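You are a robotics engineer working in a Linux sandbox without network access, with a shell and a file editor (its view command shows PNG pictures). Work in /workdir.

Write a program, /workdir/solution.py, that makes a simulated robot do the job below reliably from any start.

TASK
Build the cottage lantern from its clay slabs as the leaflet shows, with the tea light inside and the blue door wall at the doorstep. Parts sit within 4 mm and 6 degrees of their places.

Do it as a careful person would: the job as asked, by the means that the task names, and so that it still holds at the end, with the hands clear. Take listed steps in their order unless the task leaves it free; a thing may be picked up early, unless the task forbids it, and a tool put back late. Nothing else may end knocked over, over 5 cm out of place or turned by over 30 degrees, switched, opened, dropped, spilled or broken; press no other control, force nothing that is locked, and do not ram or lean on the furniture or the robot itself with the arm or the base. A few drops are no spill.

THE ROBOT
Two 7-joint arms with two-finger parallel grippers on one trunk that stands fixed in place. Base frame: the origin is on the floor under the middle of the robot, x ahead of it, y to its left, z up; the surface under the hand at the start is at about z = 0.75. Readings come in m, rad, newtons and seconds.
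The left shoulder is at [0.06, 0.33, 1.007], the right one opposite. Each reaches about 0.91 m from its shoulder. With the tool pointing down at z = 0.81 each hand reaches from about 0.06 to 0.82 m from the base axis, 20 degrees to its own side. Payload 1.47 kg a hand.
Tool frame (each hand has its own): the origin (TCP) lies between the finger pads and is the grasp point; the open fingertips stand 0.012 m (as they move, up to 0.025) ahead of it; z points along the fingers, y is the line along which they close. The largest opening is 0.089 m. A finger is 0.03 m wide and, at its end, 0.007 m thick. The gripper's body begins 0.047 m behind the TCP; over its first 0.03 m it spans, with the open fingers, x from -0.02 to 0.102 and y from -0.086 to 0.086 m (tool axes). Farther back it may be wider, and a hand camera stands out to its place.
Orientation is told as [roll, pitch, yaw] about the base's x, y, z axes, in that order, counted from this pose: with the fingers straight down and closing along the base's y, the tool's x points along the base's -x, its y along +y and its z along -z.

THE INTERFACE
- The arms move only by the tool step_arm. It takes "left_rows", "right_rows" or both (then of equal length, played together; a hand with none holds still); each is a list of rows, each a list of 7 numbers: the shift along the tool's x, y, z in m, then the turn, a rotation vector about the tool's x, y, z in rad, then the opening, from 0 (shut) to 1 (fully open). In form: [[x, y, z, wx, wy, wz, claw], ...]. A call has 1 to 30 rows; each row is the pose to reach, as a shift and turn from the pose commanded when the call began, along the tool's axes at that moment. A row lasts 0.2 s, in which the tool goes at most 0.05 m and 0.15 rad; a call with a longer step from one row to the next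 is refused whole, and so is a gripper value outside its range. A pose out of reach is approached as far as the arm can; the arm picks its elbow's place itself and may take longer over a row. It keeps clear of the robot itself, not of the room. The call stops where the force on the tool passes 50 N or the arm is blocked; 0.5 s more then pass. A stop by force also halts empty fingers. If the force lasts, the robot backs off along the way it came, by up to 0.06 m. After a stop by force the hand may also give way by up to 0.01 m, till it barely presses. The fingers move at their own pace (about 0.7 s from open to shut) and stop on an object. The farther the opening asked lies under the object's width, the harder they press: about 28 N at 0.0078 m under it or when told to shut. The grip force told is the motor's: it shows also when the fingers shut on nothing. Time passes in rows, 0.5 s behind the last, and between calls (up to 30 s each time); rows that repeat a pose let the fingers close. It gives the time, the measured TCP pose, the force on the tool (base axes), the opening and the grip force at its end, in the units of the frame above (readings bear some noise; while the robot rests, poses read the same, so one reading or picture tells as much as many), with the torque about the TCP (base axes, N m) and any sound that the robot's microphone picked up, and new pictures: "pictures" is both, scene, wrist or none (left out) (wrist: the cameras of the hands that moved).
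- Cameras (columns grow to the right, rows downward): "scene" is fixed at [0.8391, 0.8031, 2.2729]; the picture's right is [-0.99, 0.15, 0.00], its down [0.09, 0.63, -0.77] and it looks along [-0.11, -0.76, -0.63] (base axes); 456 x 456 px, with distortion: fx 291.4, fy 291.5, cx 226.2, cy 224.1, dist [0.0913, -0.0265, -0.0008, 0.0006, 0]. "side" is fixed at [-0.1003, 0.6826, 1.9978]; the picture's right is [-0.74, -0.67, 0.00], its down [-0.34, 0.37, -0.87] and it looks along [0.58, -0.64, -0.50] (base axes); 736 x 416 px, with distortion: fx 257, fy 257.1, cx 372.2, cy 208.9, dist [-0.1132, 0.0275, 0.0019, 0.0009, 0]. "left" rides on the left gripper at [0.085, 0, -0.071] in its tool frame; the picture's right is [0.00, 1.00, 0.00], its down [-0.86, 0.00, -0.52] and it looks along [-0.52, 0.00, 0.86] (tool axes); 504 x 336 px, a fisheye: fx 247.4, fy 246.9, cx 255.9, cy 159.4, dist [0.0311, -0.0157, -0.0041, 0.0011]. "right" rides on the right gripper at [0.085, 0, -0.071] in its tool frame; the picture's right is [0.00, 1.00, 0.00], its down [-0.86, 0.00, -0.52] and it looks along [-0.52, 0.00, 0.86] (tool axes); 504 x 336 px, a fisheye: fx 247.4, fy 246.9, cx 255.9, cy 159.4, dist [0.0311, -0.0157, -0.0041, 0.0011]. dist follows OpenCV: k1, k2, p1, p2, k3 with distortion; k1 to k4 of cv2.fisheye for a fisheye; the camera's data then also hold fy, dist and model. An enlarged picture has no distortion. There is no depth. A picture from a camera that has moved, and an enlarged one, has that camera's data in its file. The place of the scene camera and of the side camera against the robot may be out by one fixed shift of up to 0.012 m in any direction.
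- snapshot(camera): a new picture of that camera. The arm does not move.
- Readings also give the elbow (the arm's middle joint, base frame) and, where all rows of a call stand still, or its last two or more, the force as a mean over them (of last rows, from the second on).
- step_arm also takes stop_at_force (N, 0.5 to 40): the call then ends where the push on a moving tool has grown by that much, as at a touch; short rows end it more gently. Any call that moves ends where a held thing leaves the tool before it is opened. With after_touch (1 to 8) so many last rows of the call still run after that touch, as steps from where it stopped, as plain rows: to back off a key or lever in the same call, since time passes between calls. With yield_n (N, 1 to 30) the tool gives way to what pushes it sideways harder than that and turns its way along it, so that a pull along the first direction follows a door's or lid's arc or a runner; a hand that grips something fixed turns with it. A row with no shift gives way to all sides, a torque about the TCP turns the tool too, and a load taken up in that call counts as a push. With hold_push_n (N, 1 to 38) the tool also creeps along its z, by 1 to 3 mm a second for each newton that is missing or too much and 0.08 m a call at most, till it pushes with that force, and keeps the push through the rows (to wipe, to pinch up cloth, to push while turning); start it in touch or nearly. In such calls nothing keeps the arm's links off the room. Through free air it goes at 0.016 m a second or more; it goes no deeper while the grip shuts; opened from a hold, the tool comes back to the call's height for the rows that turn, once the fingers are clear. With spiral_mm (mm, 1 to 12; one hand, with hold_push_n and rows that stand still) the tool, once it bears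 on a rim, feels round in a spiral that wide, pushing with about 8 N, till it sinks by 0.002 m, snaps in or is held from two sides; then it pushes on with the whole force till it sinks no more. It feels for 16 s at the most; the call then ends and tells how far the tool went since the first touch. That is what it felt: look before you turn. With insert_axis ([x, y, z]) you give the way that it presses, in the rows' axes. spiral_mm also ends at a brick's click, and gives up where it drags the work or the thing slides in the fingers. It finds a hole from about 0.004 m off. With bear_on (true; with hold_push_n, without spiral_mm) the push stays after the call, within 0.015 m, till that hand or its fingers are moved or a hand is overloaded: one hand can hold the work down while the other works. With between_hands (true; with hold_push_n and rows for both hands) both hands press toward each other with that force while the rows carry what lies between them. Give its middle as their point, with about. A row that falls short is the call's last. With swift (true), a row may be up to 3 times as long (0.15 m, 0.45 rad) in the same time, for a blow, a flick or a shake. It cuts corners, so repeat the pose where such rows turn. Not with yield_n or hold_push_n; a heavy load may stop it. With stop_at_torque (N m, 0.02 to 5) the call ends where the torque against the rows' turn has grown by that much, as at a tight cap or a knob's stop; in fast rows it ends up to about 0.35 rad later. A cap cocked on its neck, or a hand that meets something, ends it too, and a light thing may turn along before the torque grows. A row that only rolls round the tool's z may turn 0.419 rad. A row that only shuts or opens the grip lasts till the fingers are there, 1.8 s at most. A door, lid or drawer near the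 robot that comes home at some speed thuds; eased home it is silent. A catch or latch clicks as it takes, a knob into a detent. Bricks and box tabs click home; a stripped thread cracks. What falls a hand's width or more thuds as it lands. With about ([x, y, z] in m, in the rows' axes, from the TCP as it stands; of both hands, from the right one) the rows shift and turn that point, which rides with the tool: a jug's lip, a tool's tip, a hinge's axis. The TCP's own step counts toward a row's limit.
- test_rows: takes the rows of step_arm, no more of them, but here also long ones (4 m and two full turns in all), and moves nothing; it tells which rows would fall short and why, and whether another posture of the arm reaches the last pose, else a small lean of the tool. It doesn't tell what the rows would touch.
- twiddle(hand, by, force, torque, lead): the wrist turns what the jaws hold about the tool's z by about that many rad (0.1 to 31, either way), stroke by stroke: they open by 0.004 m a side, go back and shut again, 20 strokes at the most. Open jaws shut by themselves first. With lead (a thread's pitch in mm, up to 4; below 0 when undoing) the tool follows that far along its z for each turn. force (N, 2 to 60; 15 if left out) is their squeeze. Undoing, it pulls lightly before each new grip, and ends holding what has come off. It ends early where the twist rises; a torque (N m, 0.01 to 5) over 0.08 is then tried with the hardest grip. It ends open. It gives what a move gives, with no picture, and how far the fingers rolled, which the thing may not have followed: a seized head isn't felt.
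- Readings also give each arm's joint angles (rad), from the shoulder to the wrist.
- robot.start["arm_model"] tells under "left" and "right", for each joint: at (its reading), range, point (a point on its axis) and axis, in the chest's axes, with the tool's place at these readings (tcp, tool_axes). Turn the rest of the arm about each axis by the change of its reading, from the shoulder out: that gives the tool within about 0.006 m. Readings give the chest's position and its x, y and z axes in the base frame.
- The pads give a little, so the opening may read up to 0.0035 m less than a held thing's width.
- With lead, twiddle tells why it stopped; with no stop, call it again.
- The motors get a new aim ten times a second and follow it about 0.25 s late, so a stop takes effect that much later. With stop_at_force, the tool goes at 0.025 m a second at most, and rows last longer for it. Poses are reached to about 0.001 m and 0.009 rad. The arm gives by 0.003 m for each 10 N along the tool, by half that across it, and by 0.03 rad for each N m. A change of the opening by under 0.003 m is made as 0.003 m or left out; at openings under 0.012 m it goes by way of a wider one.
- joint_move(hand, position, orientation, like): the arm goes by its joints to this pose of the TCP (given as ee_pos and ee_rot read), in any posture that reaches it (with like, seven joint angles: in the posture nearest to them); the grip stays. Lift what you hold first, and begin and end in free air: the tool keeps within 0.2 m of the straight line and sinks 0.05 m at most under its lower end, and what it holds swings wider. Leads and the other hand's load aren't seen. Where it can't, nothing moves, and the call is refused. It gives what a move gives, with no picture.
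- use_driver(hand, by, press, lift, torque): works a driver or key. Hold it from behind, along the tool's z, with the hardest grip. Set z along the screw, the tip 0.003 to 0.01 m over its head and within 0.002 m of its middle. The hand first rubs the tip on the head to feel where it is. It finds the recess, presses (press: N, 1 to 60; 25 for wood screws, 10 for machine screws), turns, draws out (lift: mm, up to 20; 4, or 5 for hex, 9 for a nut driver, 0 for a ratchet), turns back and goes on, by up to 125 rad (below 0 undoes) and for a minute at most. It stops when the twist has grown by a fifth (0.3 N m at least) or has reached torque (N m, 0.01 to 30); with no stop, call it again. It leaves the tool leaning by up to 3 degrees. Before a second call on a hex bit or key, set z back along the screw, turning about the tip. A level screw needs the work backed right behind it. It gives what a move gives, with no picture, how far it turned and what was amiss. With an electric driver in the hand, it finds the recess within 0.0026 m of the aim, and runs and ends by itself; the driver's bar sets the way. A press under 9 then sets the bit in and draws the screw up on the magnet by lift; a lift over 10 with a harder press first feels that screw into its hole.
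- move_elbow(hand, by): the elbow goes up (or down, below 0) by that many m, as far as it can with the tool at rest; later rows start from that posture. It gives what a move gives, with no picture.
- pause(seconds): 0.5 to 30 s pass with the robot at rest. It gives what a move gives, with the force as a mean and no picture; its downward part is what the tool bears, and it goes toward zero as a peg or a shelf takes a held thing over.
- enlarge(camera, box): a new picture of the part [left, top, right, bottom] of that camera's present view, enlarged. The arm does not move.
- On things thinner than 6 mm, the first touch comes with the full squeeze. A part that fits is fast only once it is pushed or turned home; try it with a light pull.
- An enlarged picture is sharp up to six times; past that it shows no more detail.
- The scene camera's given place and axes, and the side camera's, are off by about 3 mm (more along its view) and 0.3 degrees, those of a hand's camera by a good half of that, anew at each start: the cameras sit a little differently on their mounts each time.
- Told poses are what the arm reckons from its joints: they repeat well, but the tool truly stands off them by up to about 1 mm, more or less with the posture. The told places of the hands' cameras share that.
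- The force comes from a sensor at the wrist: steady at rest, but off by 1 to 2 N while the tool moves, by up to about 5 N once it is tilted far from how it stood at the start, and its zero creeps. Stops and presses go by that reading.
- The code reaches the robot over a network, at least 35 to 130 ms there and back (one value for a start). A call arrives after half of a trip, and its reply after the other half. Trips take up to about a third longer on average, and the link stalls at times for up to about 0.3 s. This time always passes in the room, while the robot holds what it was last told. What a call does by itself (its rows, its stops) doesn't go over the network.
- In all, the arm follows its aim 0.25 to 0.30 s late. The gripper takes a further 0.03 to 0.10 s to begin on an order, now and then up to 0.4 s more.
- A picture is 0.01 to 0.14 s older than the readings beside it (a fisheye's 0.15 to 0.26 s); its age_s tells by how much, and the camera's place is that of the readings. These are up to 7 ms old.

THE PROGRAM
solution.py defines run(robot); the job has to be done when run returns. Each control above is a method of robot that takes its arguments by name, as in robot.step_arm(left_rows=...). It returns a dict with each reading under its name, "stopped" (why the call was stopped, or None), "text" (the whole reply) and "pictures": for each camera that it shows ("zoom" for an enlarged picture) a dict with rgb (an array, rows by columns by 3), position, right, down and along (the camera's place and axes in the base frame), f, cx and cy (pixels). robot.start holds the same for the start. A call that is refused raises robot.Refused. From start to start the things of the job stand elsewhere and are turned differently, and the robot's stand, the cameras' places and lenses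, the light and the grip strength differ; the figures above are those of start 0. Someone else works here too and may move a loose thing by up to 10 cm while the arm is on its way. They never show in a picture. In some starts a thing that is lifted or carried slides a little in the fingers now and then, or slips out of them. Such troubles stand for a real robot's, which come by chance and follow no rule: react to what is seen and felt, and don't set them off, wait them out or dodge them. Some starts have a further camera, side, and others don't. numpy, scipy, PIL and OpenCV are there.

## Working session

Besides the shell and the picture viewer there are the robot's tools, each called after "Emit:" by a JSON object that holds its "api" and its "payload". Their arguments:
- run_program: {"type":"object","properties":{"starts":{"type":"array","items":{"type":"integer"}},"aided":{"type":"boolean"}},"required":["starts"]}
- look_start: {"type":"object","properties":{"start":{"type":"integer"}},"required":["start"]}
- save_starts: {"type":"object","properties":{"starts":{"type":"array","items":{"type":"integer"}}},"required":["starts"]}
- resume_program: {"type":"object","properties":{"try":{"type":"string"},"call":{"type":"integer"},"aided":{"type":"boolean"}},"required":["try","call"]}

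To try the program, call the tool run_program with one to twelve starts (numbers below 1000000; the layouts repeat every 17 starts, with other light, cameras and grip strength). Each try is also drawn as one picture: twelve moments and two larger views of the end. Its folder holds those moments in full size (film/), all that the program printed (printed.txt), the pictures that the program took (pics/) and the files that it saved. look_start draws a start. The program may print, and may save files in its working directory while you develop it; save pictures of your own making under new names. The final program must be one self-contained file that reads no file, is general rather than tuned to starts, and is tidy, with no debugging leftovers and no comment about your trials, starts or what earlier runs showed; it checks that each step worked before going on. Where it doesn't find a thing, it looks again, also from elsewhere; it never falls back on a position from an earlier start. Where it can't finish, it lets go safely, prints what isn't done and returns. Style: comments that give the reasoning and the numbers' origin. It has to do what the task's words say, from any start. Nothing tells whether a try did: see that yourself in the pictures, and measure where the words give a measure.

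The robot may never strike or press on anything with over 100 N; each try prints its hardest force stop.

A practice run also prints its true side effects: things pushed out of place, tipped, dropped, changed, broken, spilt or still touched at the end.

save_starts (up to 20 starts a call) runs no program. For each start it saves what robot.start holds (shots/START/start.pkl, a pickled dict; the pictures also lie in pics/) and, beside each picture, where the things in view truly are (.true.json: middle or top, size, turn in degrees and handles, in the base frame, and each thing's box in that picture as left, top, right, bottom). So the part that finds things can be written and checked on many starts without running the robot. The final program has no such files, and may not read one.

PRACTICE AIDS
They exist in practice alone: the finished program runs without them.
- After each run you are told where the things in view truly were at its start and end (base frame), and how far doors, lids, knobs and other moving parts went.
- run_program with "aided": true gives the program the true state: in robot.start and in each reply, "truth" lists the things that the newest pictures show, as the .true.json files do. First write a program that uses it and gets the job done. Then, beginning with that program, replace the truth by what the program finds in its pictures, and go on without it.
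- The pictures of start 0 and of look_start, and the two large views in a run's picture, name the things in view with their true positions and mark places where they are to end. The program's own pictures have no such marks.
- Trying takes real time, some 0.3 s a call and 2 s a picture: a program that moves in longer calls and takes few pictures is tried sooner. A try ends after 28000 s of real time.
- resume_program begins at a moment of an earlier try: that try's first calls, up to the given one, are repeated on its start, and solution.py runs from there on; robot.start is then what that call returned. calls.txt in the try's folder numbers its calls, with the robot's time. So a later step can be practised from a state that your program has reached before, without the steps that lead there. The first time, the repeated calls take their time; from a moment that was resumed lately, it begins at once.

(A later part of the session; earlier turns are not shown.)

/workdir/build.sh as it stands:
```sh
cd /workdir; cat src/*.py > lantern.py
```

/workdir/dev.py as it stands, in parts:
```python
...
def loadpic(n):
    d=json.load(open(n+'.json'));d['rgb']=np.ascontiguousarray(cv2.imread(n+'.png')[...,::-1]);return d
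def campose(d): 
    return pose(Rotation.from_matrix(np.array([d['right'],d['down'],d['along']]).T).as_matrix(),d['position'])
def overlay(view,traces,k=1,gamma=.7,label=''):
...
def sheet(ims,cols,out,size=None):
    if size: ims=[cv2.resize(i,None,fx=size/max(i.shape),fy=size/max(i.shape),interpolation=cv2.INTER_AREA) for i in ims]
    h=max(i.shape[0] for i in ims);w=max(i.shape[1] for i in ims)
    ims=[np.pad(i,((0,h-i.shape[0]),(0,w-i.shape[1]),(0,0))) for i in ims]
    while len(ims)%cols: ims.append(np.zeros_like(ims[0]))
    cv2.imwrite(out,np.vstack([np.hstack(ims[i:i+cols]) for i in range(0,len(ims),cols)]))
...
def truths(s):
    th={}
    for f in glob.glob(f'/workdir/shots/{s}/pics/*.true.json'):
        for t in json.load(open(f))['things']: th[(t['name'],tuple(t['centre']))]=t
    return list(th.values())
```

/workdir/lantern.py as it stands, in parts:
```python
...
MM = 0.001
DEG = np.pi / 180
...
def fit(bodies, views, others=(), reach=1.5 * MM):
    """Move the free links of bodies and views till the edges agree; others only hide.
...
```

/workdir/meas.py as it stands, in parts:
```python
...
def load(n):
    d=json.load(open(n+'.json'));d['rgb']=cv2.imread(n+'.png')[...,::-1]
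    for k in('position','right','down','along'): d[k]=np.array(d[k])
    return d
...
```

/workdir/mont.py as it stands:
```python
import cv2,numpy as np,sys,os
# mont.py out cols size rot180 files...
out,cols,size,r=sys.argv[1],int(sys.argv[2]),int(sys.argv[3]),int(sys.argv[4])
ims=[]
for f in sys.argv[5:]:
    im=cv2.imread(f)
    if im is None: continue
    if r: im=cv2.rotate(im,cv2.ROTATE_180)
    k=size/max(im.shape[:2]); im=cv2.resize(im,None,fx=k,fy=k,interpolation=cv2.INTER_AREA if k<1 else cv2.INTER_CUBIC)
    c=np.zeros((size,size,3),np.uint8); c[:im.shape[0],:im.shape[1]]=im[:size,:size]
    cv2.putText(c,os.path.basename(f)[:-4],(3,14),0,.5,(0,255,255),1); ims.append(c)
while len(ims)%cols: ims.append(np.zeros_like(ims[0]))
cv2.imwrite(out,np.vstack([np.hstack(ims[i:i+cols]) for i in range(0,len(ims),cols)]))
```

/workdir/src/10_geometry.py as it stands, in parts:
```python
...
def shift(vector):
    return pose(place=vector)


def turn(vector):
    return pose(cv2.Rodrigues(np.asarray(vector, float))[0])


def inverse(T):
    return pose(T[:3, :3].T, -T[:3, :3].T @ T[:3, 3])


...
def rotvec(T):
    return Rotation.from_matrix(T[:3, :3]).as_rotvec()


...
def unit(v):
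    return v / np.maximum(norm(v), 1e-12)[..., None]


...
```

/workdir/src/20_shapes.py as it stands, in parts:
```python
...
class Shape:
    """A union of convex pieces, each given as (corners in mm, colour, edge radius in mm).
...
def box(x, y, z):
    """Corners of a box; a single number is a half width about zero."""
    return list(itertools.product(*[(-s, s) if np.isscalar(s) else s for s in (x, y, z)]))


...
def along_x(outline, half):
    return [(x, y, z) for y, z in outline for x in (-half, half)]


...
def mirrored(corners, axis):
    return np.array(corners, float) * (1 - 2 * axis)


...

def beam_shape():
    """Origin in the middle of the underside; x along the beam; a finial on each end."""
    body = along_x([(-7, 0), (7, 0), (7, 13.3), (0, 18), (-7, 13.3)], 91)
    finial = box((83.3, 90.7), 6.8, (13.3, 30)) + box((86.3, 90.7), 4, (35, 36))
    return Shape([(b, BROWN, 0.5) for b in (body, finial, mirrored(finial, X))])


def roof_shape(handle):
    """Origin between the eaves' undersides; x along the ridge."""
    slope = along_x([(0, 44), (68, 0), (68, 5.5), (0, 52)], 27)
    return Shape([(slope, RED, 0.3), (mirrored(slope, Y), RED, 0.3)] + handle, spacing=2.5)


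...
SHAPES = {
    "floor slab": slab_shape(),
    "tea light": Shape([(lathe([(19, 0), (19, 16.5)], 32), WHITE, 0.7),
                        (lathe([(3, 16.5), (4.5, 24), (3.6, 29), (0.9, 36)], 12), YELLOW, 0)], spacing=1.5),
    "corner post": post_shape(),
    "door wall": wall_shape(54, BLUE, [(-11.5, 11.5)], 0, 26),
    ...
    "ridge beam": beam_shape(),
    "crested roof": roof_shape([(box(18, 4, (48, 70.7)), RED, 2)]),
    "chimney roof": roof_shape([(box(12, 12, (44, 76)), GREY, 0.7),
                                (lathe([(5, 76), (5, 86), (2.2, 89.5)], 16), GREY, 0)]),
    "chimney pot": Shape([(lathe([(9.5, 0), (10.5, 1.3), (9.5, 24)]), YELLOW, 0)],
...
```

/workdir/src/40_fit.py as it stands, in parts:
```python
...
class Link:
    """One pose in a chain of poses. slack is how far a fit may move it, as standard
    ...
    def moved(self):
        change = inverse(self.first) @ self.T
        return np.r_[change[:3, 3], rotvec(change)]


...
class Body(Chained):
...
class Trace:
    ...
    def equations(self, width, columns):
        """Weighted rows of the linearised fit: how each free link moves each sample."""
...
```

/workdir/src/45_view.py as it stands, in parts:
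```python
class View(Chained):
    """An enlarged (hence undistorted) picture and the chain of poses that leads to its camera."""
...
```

View /workdir/v/a.png

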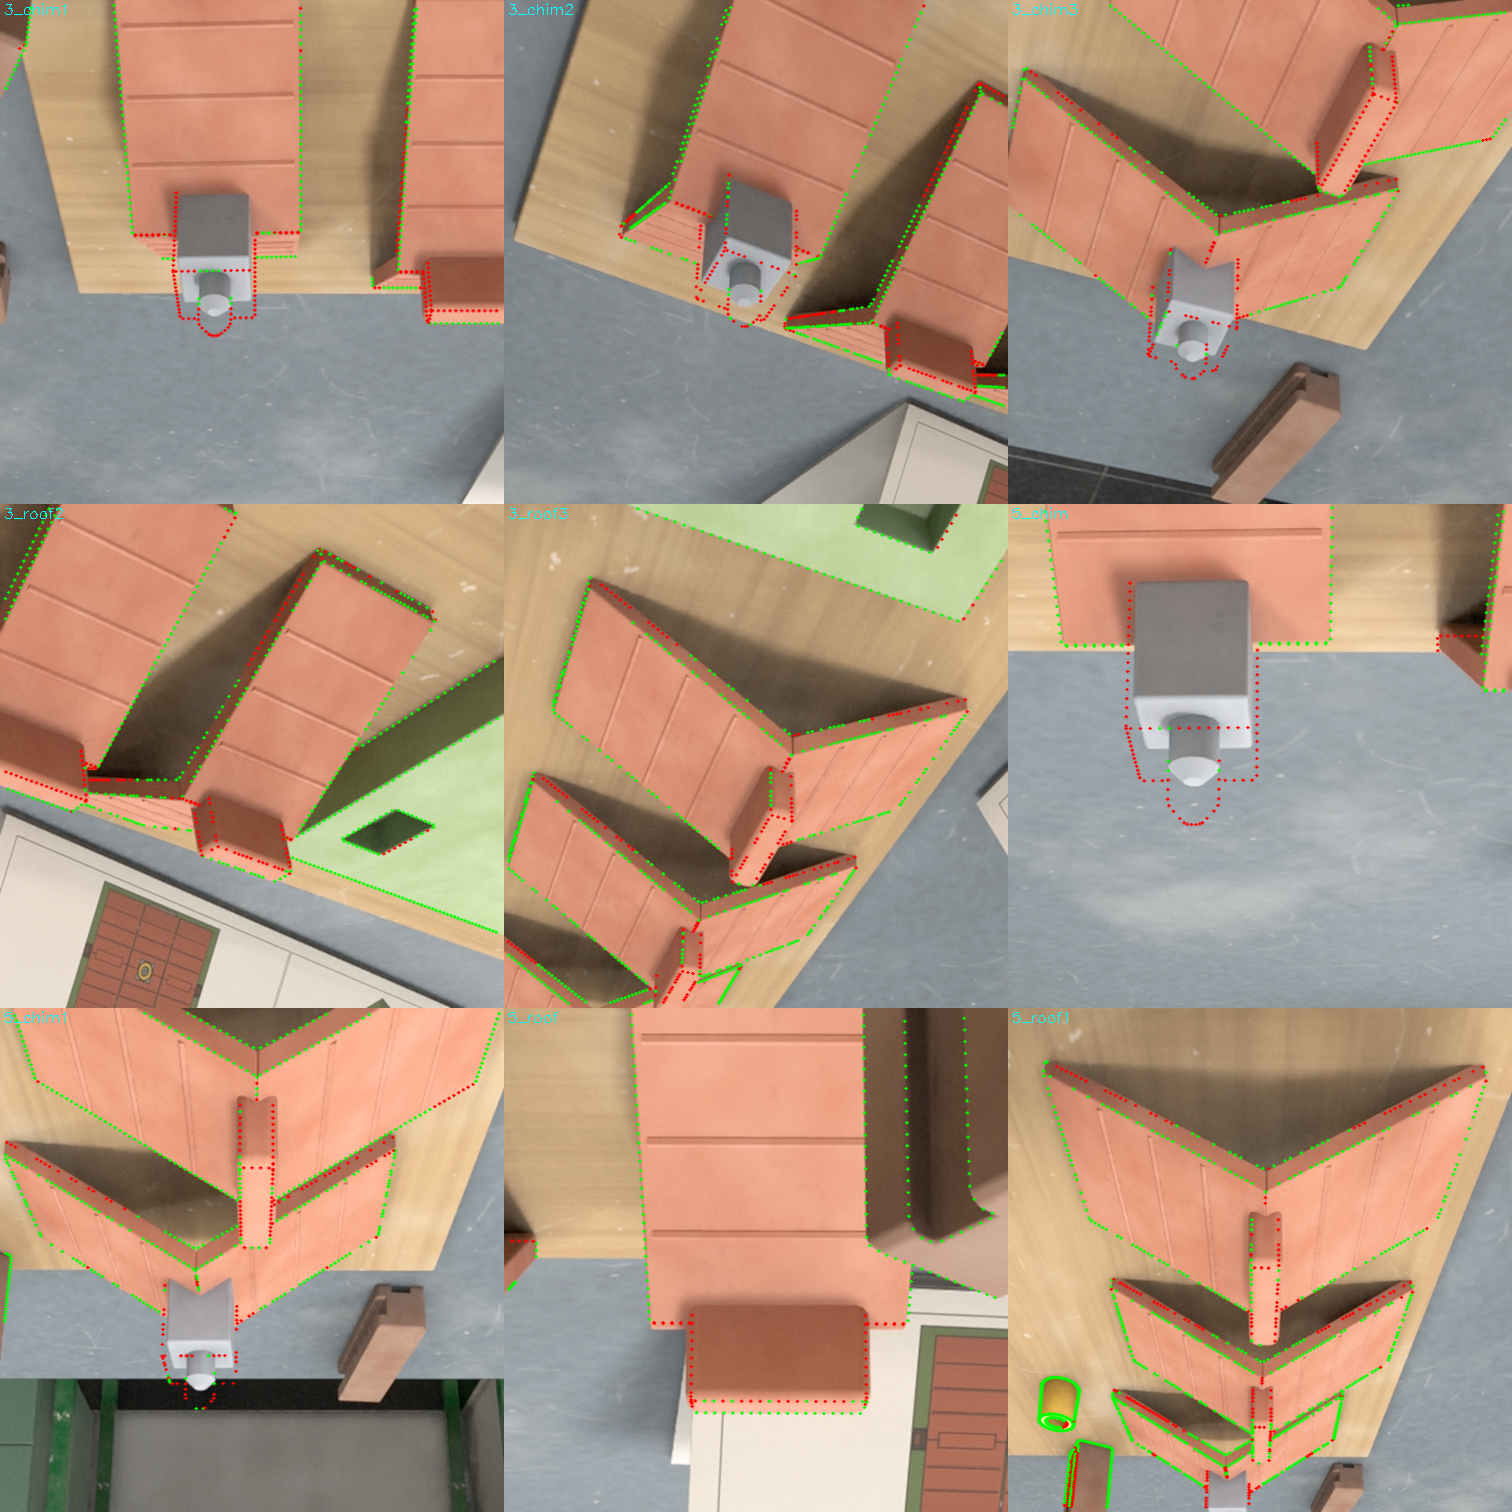

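```bash
cd /workdir && python - <<'E'
import re
s=open('src/20_shapes.py').read()
s=s.replace('box(18, 4, (48, 70.7)), RED, 2','box(18, 5, (48, 70.5)), RED, 2').replace('box(12, 12, (44, 76)), GREY, 0.7','box(11, 11, (44, 70.5)), GREY, 0.7').replace('[(5, 76), (5, 86), (2.2, 89.5)]','[(5, 70.5), (5, 79.5), (1.5, 82.5)]').replace('[(0, 44), (68, 0), (68, 5.5), (0, 52)]','[(0, 44.5), (64.5, 0), (68, 5), (0, 52)]')
open('src/20_shapes.py','w').write(s)
E
sh build.sh; cat > faces.py <<'E'
from dev import *
def face_offsets(bodies,views,traces,width=.5*MM,show=None):
    links=list(dict.fromkeys(l for it in (*bodies,*views) for l in it.chain if l.slack is not None))
    cols={l:slice(6*k,6*k+6) for k,l in enumerate(links)}
    keys={};R=[];G=[];E=[]
    for t in traces:
        rows,gaps=t.equations(width,cols);sh=t.body.shape
        # translation part of the body's last link = pull in body axes
        pull=rows[:,cols[t.body.chain[-1]]][:,:3]
        ent=[]
        for i,(k,p) in enumerate(zip(t.index,pull)):
            n1,n2,a=sh.left[k],sh.right[k],sh.edges[k]
            N=np.array([n1,n2]);c=p@np.linalg.pinv(N,rcond=1e-3)
            if abs(n1@n2)>.95:
                n1=n2=unit(n1+n2);c=np.array([p@n1,0])
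            for n,cc in zip((n1,n2),c):
                h=np.hypot(n[0],n[1])
                round_=t.body.kind in('tea light','chimney pot') or sh.is_rim[k] or (t.body.kind=='chimney roof' and a[2]>.0706)
                if round_ and h>.1: key=(t.body.kind,'R',round(float(np.hypot(a[0],a[1])*1e3*np.sign(n[:2]@a[:2]))),round(float(n[2]),1),round(float(a[2]*1e3/8))*8)
                else: key=(t.body.kind,'P',round(abs(float(n[0])),2),round(abs(float(n[1])),2),round(float(n[2]),2),round(float(n@a)*1e3,1))
                ent.append((i,keys.setdefault(key,len(keys)),cc))
        R.append(rows);G.append(gaps);E.append(ent)
    n=6*len(links);A=np.diag(np.r_[np.concatenate([l.slack for l in links])**-2.,np.full(len(keys),(1*MM)**-2)])
    b=np.r_[-np.concatenate([l.moved()/l.slack**2 for l in links]),np.zeros(len(keys))]
    for rows,g,ent in zip(R,G,E):
        F=np.zeros((len(rows),len(keys)))
        for i,k,c in ent: F[i,k]+=c
        M=np.c_[rows,F];A+=M.T@M;b+=M.T@g
    C=np.linalg.inv(A);x=C@b
    last=None
    for key,k in sorted(keys.items(),key=lambda kv:tuple(map(str,kv[0]))):
        sd=np.sqrt(C[n+k,n+k])*1e3
        if sd<.3 and (show is None or key[0] in show):
            if key[0]!=last: print('\n'+key[0],end=': ');last=key[0]
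            print(' '.join(map(str,key[1:])),'%+.2f'%(x[n+k]*1e3),end=' | ')
    print()
    return {l:(l.moved()+x[c])*1e3 for l,c in cols.items()}
E
cat > t3.py <<'E'
from faces import *
import pickle,sys
np.set_printoptions(precision=2,suppress=True,linewidth=150)
c=pickle.load(open('cal0.pkl','rb'))
mounts={s:Link(np.eye(4),[2,2,2,.2,.2,.2]) for s in 'lr'}
views=[]
for n,T in c['V']:
    b=os.path.basename(n);side='l' if b.startswith(('door','long','short','win','gable','beamend2')) else 'r'
    d=loadpic(n);m=mounts[side];m.T=inverse(campose(d))@T
    v=View(d,[Link(campose(d),[.3,.3,.3,.05,.05,.05]),m]);v.name=n[7:9]+b;views.append(v)
B=[]
for k,T in c['B']:
    T=shift([*T[:2,3],round(T[2,3],3)])@turn(Z*rotvec(T)[2])
    b=Body(SHAPES[k],Link(T,[1,1,.02,.01,.01,1]));b.kind=k;B.append(b)
tr=fit(B,views,[],reach=2*MM);tr=fit(B,views,[],reach=1*MM)
r=face_offsets(B,views,tr)
for m in mounts.values(): print(m.moved()*1e3,r[m])
print(np.std([v.chain[0].moved()*1e3 for v in views],0))
print([(b.kind[:6],round(float(b.support),2)) for b in B])
want=sys.argv[2:]
if want: sheet([overlay(v,tr,label=v.name) for v in views if v.name in want],3,sys.argv[1])
E
python t3.py v/a.png 3_beam1 3_beam2 3_beam3 5_beamend 5_beamend2 5_chim 5_chim1 5_tea 5_ptop
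```

```text
chimney pot: P 0.0 0.0 1.0 24.0 -0.66 | R -6 -0.0 24 +0.32 | R 10 -0.6 0 +0.40 | R 10 0.0 0 -0.13 | R 10 0.0 16 -0.12 | R 10 0.0 24 -0.04 | R 10 0.0 8 -0.13 | R 9 -0.6 0 +0.64 | R 9 0.0 24 +0.09 | 
chimney roof: P 0.0 0.0 1.0 70.5 -0.94 | P 0.0 0.57 -0.82 -36.6 +0.56 | P 0.0 0.57 0.82 42.8 -0.14 | P 0.0 0.82 -0.57 52.8 +0.04 | P 0.0 1.0 -0.0 11.0 -0.12 | P 0.0 1.0 0.0 0.0 +0.20 | P 1.0 0.0 -0.0 11.0 -0.07 | P 1.0 0.0 -0.0 27.0 -0.21 | R 1 0.8 80 -0.17 | R 2 0.8 80 -0.13 | R 4 0.8 80 -0.31 | R 5 -0.0 72 -0.10 | R 5 0.0 80 -0.07 | R 5 0.8 80 -0.43 | 
corner post: P 0.0 0.0 -1.0 46.0 +0.39 | P 0.0 0.0 1.0 46.0 -0.83 | P 0.0 0.71 -0.71 40.0 +0.54 | P 0.0 0.71 0.71 40.0 -0.53 | P 0.0 1.0 -0.0 -4.6 +0.09 | P 0.0 1.0 -0.0 12.0 -0.15 | P 0.0 1.0 0.0 7.5 +0.21 | P 0.71 0.0 -0.71 40.0 +0.56 | P 0.71 0.0 0.71 40.0 -0.54 | P 1.0 0.0 -0.0 -4.6 +0.08 | P 1.0 0.0 -0.0 12.0 -0.11 | P 1.0 0.0 -0.0 7.5 -0.01 | 
crested roof: P 0.0 0.0 1.0 70.5 -1.06 | P 0.0 0.57 -0.82 -36.6 +0.56 | P 0.0 0.57 0.82 42.8 -0.12 | P 0.0 0.82 -0.57 52.8 -0.03 | P 0.0 1.0 -0.0 0.0 +0.24 | P 0.0 1.0 0.0 5.0 -0.07 | P 1.0 0.0 -0.0 18.0 +0.38 | P 1.0 0.0 -0.0 27.0 -0.18 | 
door wall: P 0.0 0.0 -1.0 -26.0 +0.40 | P 0.0 0.0 -1.0 0.0 +0.36 | P 0.0 0.0 1.0 38.0 -1.26 | P 0.0 1.0 0.0 4.0 +0.03 | P 1.0 0.0 -0.0 -11.5 -0.45 | P 1.0 0.0 -0.0 54.0 -0.21 | 
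floor slab: P 0.0 0.0 -1.0 22.0 +0.78 | P 0.0 0.0 1.0 0.0 -1.10 | P 0.0 0.0 1.0 4.0 -1.03 | P 0.0 1.0 -0.0 -50.5 +0.54 | P 0.0 1.0 -0.0 -54.5 +0.41 | P 0.0 1.0 -0.0 29.5 +0.33 | P 0.0 1.0 0.0 71.5 -0.39 | P 0.0 1.0 0.0 74.0 -0.17 | P 1.0 0.0 -0.0 -74.5 +0.37 | P 1.0 0.0 -0.0 20.0 -0.09 | P 1.0 0.0 -0.0 49.5 +0.39 | P 1.0 0.0 0.0 92.0 -0.02 | R -20 -0.0 0 -0.12 | 
gable wall: P 0.0 0.0 -1.0 -27.0 -0.49 | P 0.0 0.0 -1.0 0.0 +0.30 | P 0.0 0.0 1.0 57.5 +0.46 | P 0.0 0.0 1.0 9.0 +0.24 | P 0.0 1.0 0.0 4.0 +0.15 | P 0.61 0.0 0.79 60.4 -0.09 | P 0.62 0.0 0.78 60.3 +0.13 | P 1.0 0.0 -0.0 -7.5 -0.05 | P 1.0 0.0 -0.0 -9.0 -0.06 | P 1.0 0.0 -0.0 34.0 -0.13 | 
long grey wall: P 0.0 0.0 -1.0 0.0 +0.43 | P 0.0 0.0 1.0 38.0 -1.21 | P 0.0 1.0 -0.0 4.0 +0.07 | P 1.0 0.0 -0.0 54.0 -0.11 | 
ridge beam: P 0.0 0.0 -1.0 0.0 +0.08 | P 0.0 0.0 1.0 36.0 -0.99 | P 0.0 0.56 0.83 14.9 +0.14 | P 0.0 0.91 0.42 18.8 -0.44 | P 0.0 1.0 0.0 6.8 -0.14 | P 0.0 1.0 0.0 7.0 -0.01 | P 0.89 0.0 0.45 -61.1 -0.26 | P 1.0 0.0 -0.0 -83.3 -0.07 | P 1.0 0.0 -0.0 90.7 +0.00 | P 1.0 0.0 -0.0 91.0 -0.01 | 
short grey wall: P 0.0 0.0 -1.0 0.0 +0.59 | P 0.0 0.0 1.0 38.0 -1.20 | P 0.0 1.0 -0.0 4.0 +0.01 | P 1.0 0.0 -0.0 34.0 -0.09 | 
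tea light: P 0.0 0.0 -1.0 0.0 +0.18 | P 0.0 0.0 1.0 16.5 +0.02 | P 0.0 0.0 1.0 36.0 -0.64 | R 1 0.3 32 -0.24 | R 1 0.3 40 -0.28 | R 19 0.0 0 +0.06 | R 19 0.0 16 +0.25 | R 19 0.0 8 -0.01 | R 2 0.3 32 -0.13 | R 3 -0.2 16 -0.18 | R 3 0.3 32 -0.08 | R 4 -0.2 16 -0.14 | R 4 -0.2 24 +0.05 | R 4 0.2 24 -0.16 | R 4 0.2 32 -0.05 | R 4 0.3 32 -0.18 | 
window wall: P 0.0 0.0 -1.0 -27.0 +0.64 | P 0.0 0.0 -1.0 0.0 +0.66 | P 0.0 0.0 1.0 38.0 -1.19 | P 0.0 0.0 1.0 9.0 -0.78 | P 0.0 1.0 -0.0 4.0 +0.04 | P 1.0 0.0 -0.0 -35.0 +0.01 | P 1.0 0.0 -0.0 17.0 -0.02 | P 1.0 0.0 -0.0 54.0 -0.22 | 
[ 0.25  0.02 -1.94  8.01  0.6   0.06] [-0.13 -1.08 -0.87  6.77 -0.65  0.71]
[-0.58 -1.06 -2.13 -1.57 -2.33  0.26] [-0.47 -1.67 -1.06 -1.41 -2.49 -0.4 ]
[0.41 0.59 0.47 1.6  1.19 1.4 ]
[('floor ', 0.74), ('tea li', 0.69), ('corner', 0.71), ('corner', 0.76), ('corner', 0.76), ('door w', 0.55), ('long g', 0.68), ('short ', 0.7), ('short ', 0.68), ('window', 0.58), ('window', 0.51), ('gable ', 0.68), ('gable ', 0.65), ('ridge ', 0.38), ('creste', 0.69), ('creste', 0.68), ('chimne', 0.73), ('chimne', 0.73)]
```

View /workdir/v/a.png

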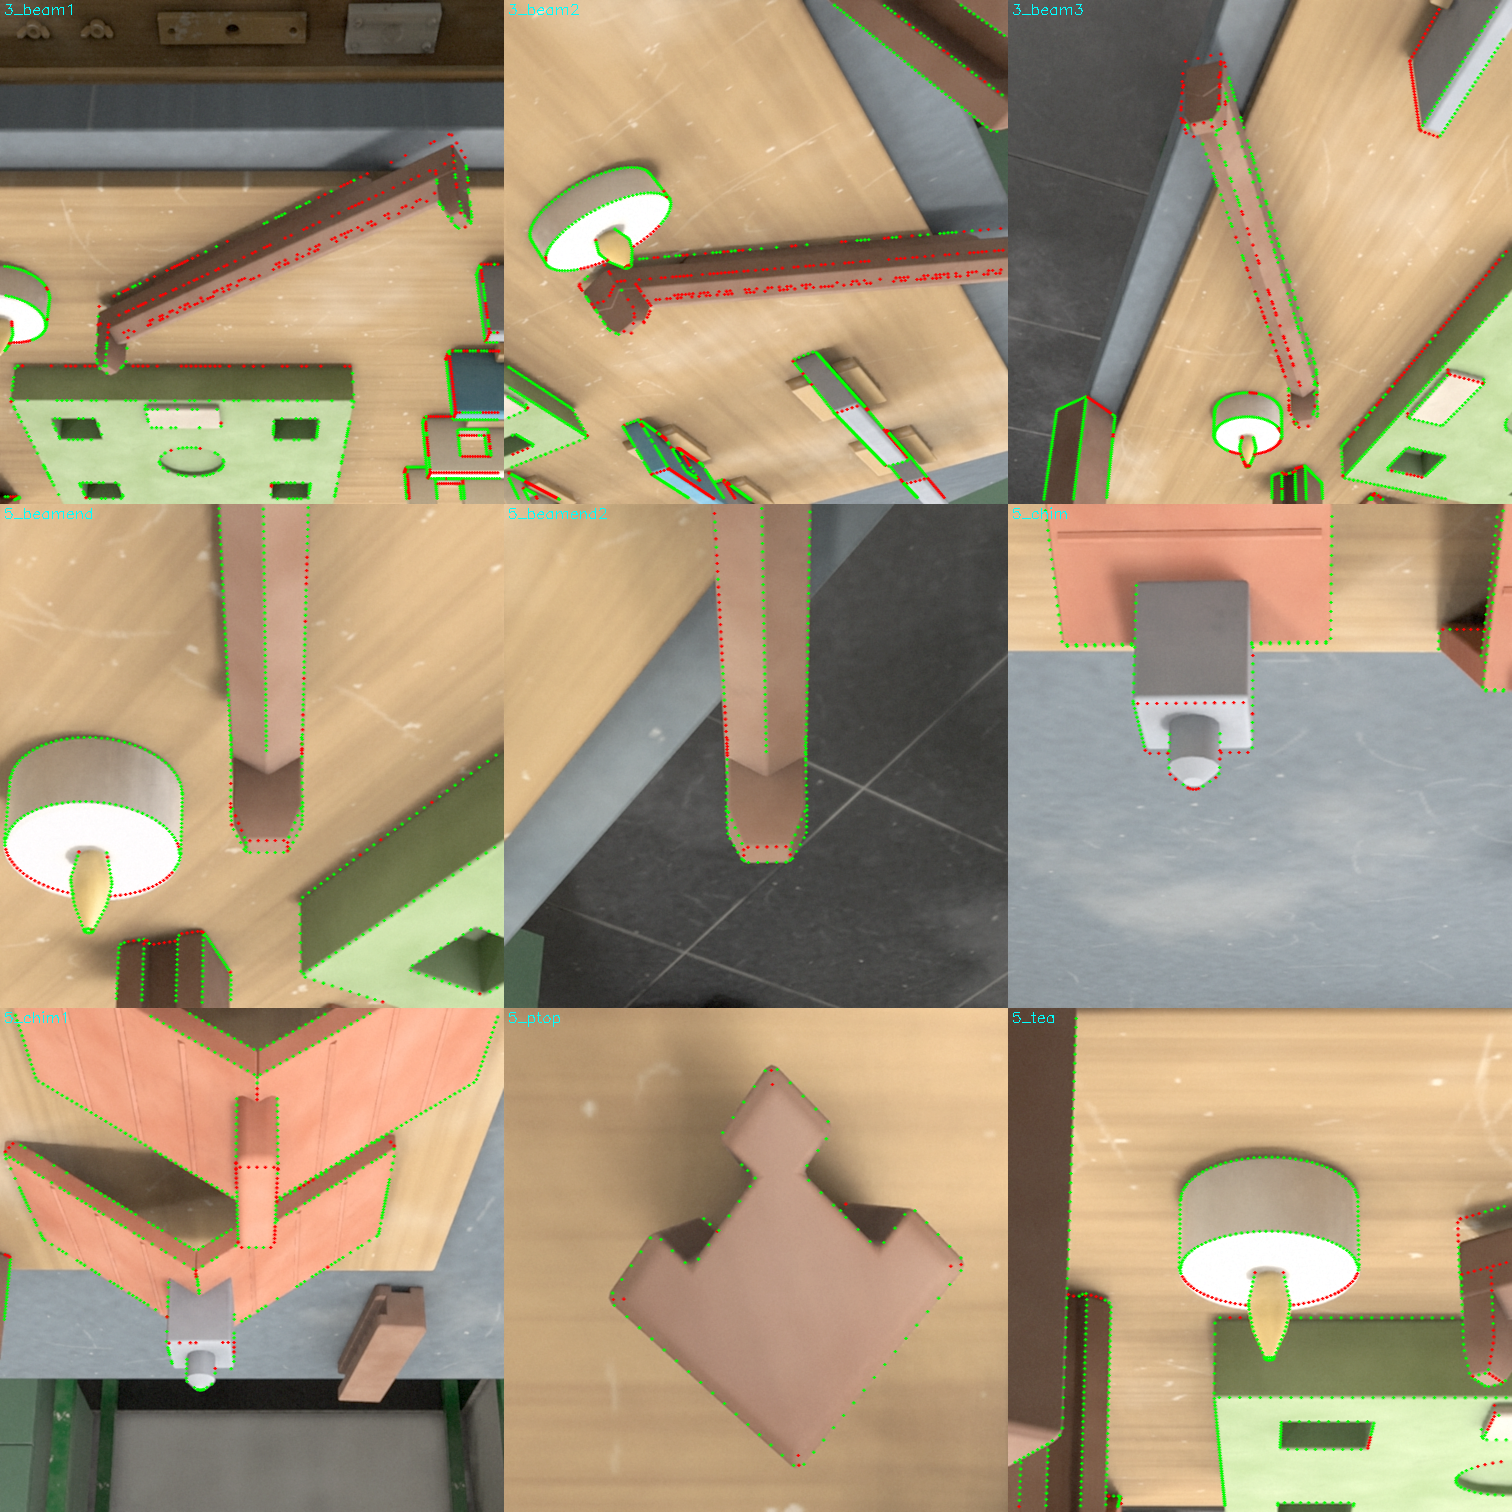

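```bash
cd /workdir && python mont.py v/a.png 3 504 1 runs/006_start2/beam{,1,-1}.png runs/003_start0/beam{1,2,3}.png
```

```text
(no output)
```

View /workdir/v/a.png

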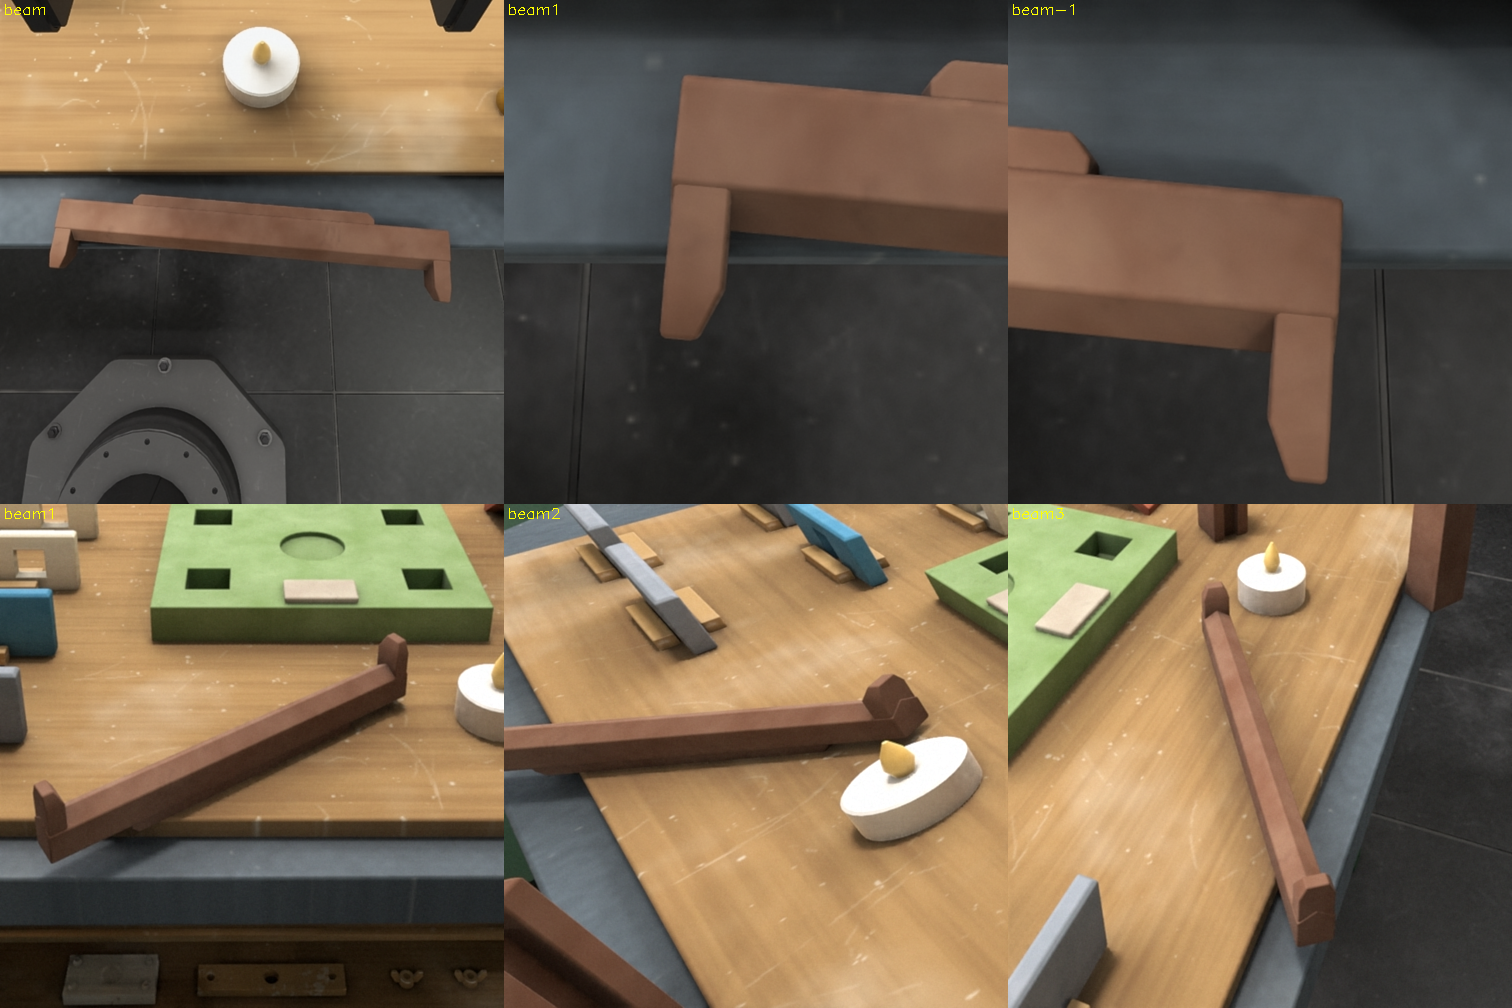

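```bash
cd /workdir && python - <<'E'
s=open('src/20_shapes.py').read()
a=s.index('def beam_shape');b=s.index('def roof_shape')
s=s[:a]+'''def beam_shape():
    """Origin in the middle of the keel's underside; x along the beam; a finial on each end."""
    body = along_x([(-7, 5), (7, 5), (7, 18), (0, 22.6), (-7, 18)], 91)
    keel = box(57.5, 6, (2.5, 5)) + box(55, 4, (0, 1))
    finial = box((83.3, 90.7), 6.8, (18, 30)) + box((86.3, 90.7), 4, (35, 36))
    return Shape([(b, BROWN, 0.5) for b in (body, keel, finial, mirrored(finial, X))])


'''+s[b:]
open('src/20_shapes.py','w').write(s)
s=open('t3.py').read()
s=s.replace("B=[]\n","B=[];world=Link(shift([.55,0,.76]),[.01,.01,2,.2,.2,.01])\n").replace("Body(SHAPES[k],Link(T,","Body(SHAPES[k],world,Link(inverse(world.T)@T,").replace("print(np.std","print('world',r[world]);print(np.std")
open('t3.py','w').write(s)
E
sh build.sh; python t3.py; cat > t4.py <<'E'
from faces import *
np.set_printoptions(precision=2,suppress=True,linewidth=150)
t=[t for t in truths(2) if 'beam' in t['name']][0];print(t)
views=[View(d,[Link(campose(d),[.3,.3,.3,.05,.05,.05])]) for d in map(loadpic,['runs/006_start2/beam'+n for n in('','1','-1')])]
best=[]
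for yaw in (t['yaw'],t['yaw']+180,t['yaw']+90,t['yaw']-90):
  for s in (1,-1):
    b=Body(SHAPES['ridge beam'],Link(shift(t['centre'])@turn(Z*yaw*DEG)@turn(X*s*90*DEG)@shift(-SHAPES['ridge beam'].middle),[3,.5,3,.1,2,.1]));b.kind='b'
    for v in views: v.chain[0].T=v.chain[0].first
    fit([b],views,reach=4*MM);best.append((b.support,b))
b=max(best,key=lambda x:x[0])[1];tr=fit([b],views,reach=3*MM);print(b.support)
face_offsets([b],views,tr)
sheet([overlay(v,tr) for v in views],3,'v/a.png')
E
python t4.py
```

```text
chimney pot: P 0.0 0.0 1.0 24.0 -0.11 | R -6 -0.0 24 +0.32 | R 10 -0.6 0 +0.09 | R 10 0.0 0 -0.10 | R 10 0.0 16 -0.10 | R 10 0.0 24 -0.02 | R 10 0.0 8 -0.11 | R 9 -0.6 0 +0.31 | R 9 0.0 24 +0.12 | 
chimney roof: P 0.0 0.0 1.0 70.5 -0.33 | P 0.0 0.57 -0.82 -36.6 +0.07 | P 0.0 0.57 0.82 42.8 +0.34 | P 0.0 0.82 -0.57 52.8 -0.27 | P 0.0 1.0 -0.0 11.0 -0.12 | P 0.0 1.0 0.0 0.0 +0.20 | P 1.0 0.0 -0.0 11.0 -0.06 | P 1.0 0.0 -0.0 27.0 -0.20 | R 1 0.8 80 +0.25 | R 2 0.8 80 +0.22 | R 5 -0.0 72 -0.09 | R 5 0.0 80 -0.07 | R 5 0.8 80 +0.07 | 
corner post: P 0.0 0.0 -1.0 46.0 -0.19 | P 0.0 0.0 1.0 46.0 -0.23 | P 0.0 0.71 -0.71 40.0 +0.13 | P 0.0 0.71 0.71 40.0 -0.12 | P 0.0 1.0 -0.0 -4.6 +0.09 | P 0.0 1.0 -0.0 12.0 -0.15 | P 0.0 1.0 0.0 7.5 +0.22 | P 0.71 0.0 -0.71 40.0 +0.17 | P 0.71 0.0 0.71 40.0 -0.13 | P 1.0 0.0 -0.0 -4.6 +0.08 | P 1.0 0.0 -0.0 12.0 -0.10 | P 1.0 0.0 -0.0 7.5 +0.04 | 
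crested roof: P 0.0 0.0 1.0 70.5 -0.42 | P 0.0 0.57 -0.82 -36.6 +0.04 | P 0.0 0.57 0.82 42.8 +0.41 | P 0.0 0.82 -0.57 52.8 -0.34 | P 0.0 1.0 -0.0 0.0 +0.22 | P 0.0 1.0 0.0 5.0 -0.07 | P 1.0 0.0 -0.0 18.0 +0.40 | P 1.0 0.0 -0.0 27.0 -0.19 | 
door wall: P 0.0 0.0 -1.0 -26.0 -0.01 | P 0.0 0.0 -1.0 0.0 -0.12 | P 0.0 0.0 1.0 38.0 -0.78 | P 0.0 1.0 0.0 4.0 +0.02 | P 1.0 0.0 -0.0 -11.5 -0.45 | P 1.0 0.0 -0.0 54.0 -0.23 | 
floor slab: P 0.0 0.0 -1.0 22.0 +0.19 | P 0.0 0.0 1.0 0.0 -0.53 | P 0.0 0.0 1.0 4.0 -0.47 | P 0.0 1.0 -0.0 -50.5 +0.48 | P 0.0 1.0 -0.0 -54.5 +0.37 | P 0.0 1.0 -0.0 29.5 +0.35 | P 0.0 1.0 0.0 71.5 -0.37 | P 0.0 1.0 0.0 74.0 -0.14 | P 1.0 0.0 -0.0 -74.5 +0.36 | P 1.0 0.0 -0.0 20.0 -0.09 | P 1.0 0.0 -0.0 49.5 +0.40 | P 1.0 0.0 0.0 92.0 -0.01 | R -20 -0.0 0 -0.12 | 
gable wall: P 0.0 0.0 -1.0 -27.0 -0.90 | P 0.0 0.0 -1.0 0.0 -0.12 | P 0.0 0.0 1.0 57.5 +0.87 | P 0.0 0.0 1.0 9.0 +0.65 | P 0.0 1.0 0.0 4.0 +0.14 | P 0.61 0.0 0.79 60.4 +0.24 | P 0.62 0.0 0.78 60.3 +0.46 | P 1.0 0.0 -0.0 -7.5 -0.05 | P 1.0 0.0 -0.0 -9.0 -0.07 | P 1.0 0.0 -0.0 34.0 -0.11 | 
long grey wall: P 0.0 0.0 -1.0 0.0 -0.11 | P 0.0 0.0 1.0 38.0 -0.77 | P 0.0 1.0 -0.0 4.0 +0.07 | P 1.0 0.0 -0.0 54.0 -0.11 | 
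ridge beam: P 0.0 0.0 -1.0 -5.0 -0.46 | P 0.0 0.0 1.0 36.0 -0.50 | P 0.0 0.55 0.84 18.9 -0.07 | P 0.0 0.78 -0.62 3.1 +0.00 | P 0.0 0.91 0.42 18.8 -0.25 | P 0.0 1.0 0.0 6.8 -0.27 | P 0.0 1.0 0.0 7.0 -0.05 | P 0.89 0.0 0.45 -61.1 -0.03 | P 1.0 0.0 -0.0 -83.3 +0.05 | P 1.0 0.0 -0.0 90.7 -0.08 | P 1.0 0.0 -0.0 91.0 -0.06 | 
short grey wall: P 0.0 0.0 -1.0 0.0 +0.16 | P 0.0 0.0 1.0 38.0 -0.80 | P 0.0 1.0 -0.0 4.0 +0.01 | P 1.0 0.0 -0.0 34.0 -0.11 | 
tea light: P 0.0 0.0 -1.0 0.0 -0.38 | P 0.0 0.0 1.0 16.5 +0.54 | P 0.0 0.0 1.0 36.0 -0.12 | R 1 0.3 32 -0.04 | R 1 0.3 40 -0.09 | R 19 0.0 0 +0.08 | R 19 0.0 16 +0.26 | R 19 0.0 8 +0.01 | R 2 0.3 32 +0.05 | R 3 -0.2 16 -0.25 | R 3 0.3 32 +0.12 | R 4 -0.2 16 -0.22 | R 4 -0.2 24 -0.05 | R 4 0.2 24 -0.06 | R 4 0.2 32 +0.03 | R 4 0.3 32 -0.05 | 
window wall: P 0.0 0.0 -1.0 -27.0 +0.16 | P 0.0 0.0 -1.0 0.0 +0.17 | P 0.0 0.0 1.0 38.0 -0.71 | P 0.0 0.0 1.0 9.0 -0.30 | P 0.0 1.0 -0.0 4.0 +0.05 | P 1.0 0.0 -0.0 -35.0 +0.01 | P 1.0 0.0 -0.0 17.0 -0.02 | P 1.0 0.0 -0.0 54.0 -0.23 | 
[ 0.33 -0.56 -1.15  9.31  0.31 -0.32] [-0.32 -1.22 -0.3   8.42 -0.21  0.8 ]
[-0.54 -1.51 -1.5  -0.16 -2.6  -0.46] [-0.36 -1.75 -0.63  0.37 -2.87 -0.9 ]
world [-0.    0.   -1.29  0.06  2.31  0.02]
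[0.38 0.54 0.48 1.56 1.13 1.06]
[('floor ', 0.74), ('tea li', 0.7), ('corner', 0.7), ('corner', 0.78), ('corner', 0.76), ('door w', 0.55), ('long g', 0.7), ('short ', 0.7), ('short ', 0.69), ('window', 0.57), ('window', 0.51), ('gable ', 0.68), ('gable ', 0.65), ('ridge ', 0.63), ('creste', 0.69), ('creste', 0.67), ('chimne', 0.73), ('chimne', 0.72)]
{'name': 'ridge beam', 'centre': [0.396, -0.163, 0.757], 'size': [0.182, 0.014, 0.036], 'yaw': -95.0, 'tilt': 90, 'foot_top_z': [0.75, 0.764], 'box': [70, 77, 158, 112]}
0.651049987233773

b: P 0.0 1.0 0.0 7.0 +0.30 | P 0.89 0.0 0.45 -61.1 -0.10 | P 1.0 0.0 -0.0 -83.3 -0.14 | P 1.0 0.0 -0.0 90.7 +0.40 | P 1.0 0.0 -0.0 91.0 +0.38 | 
```

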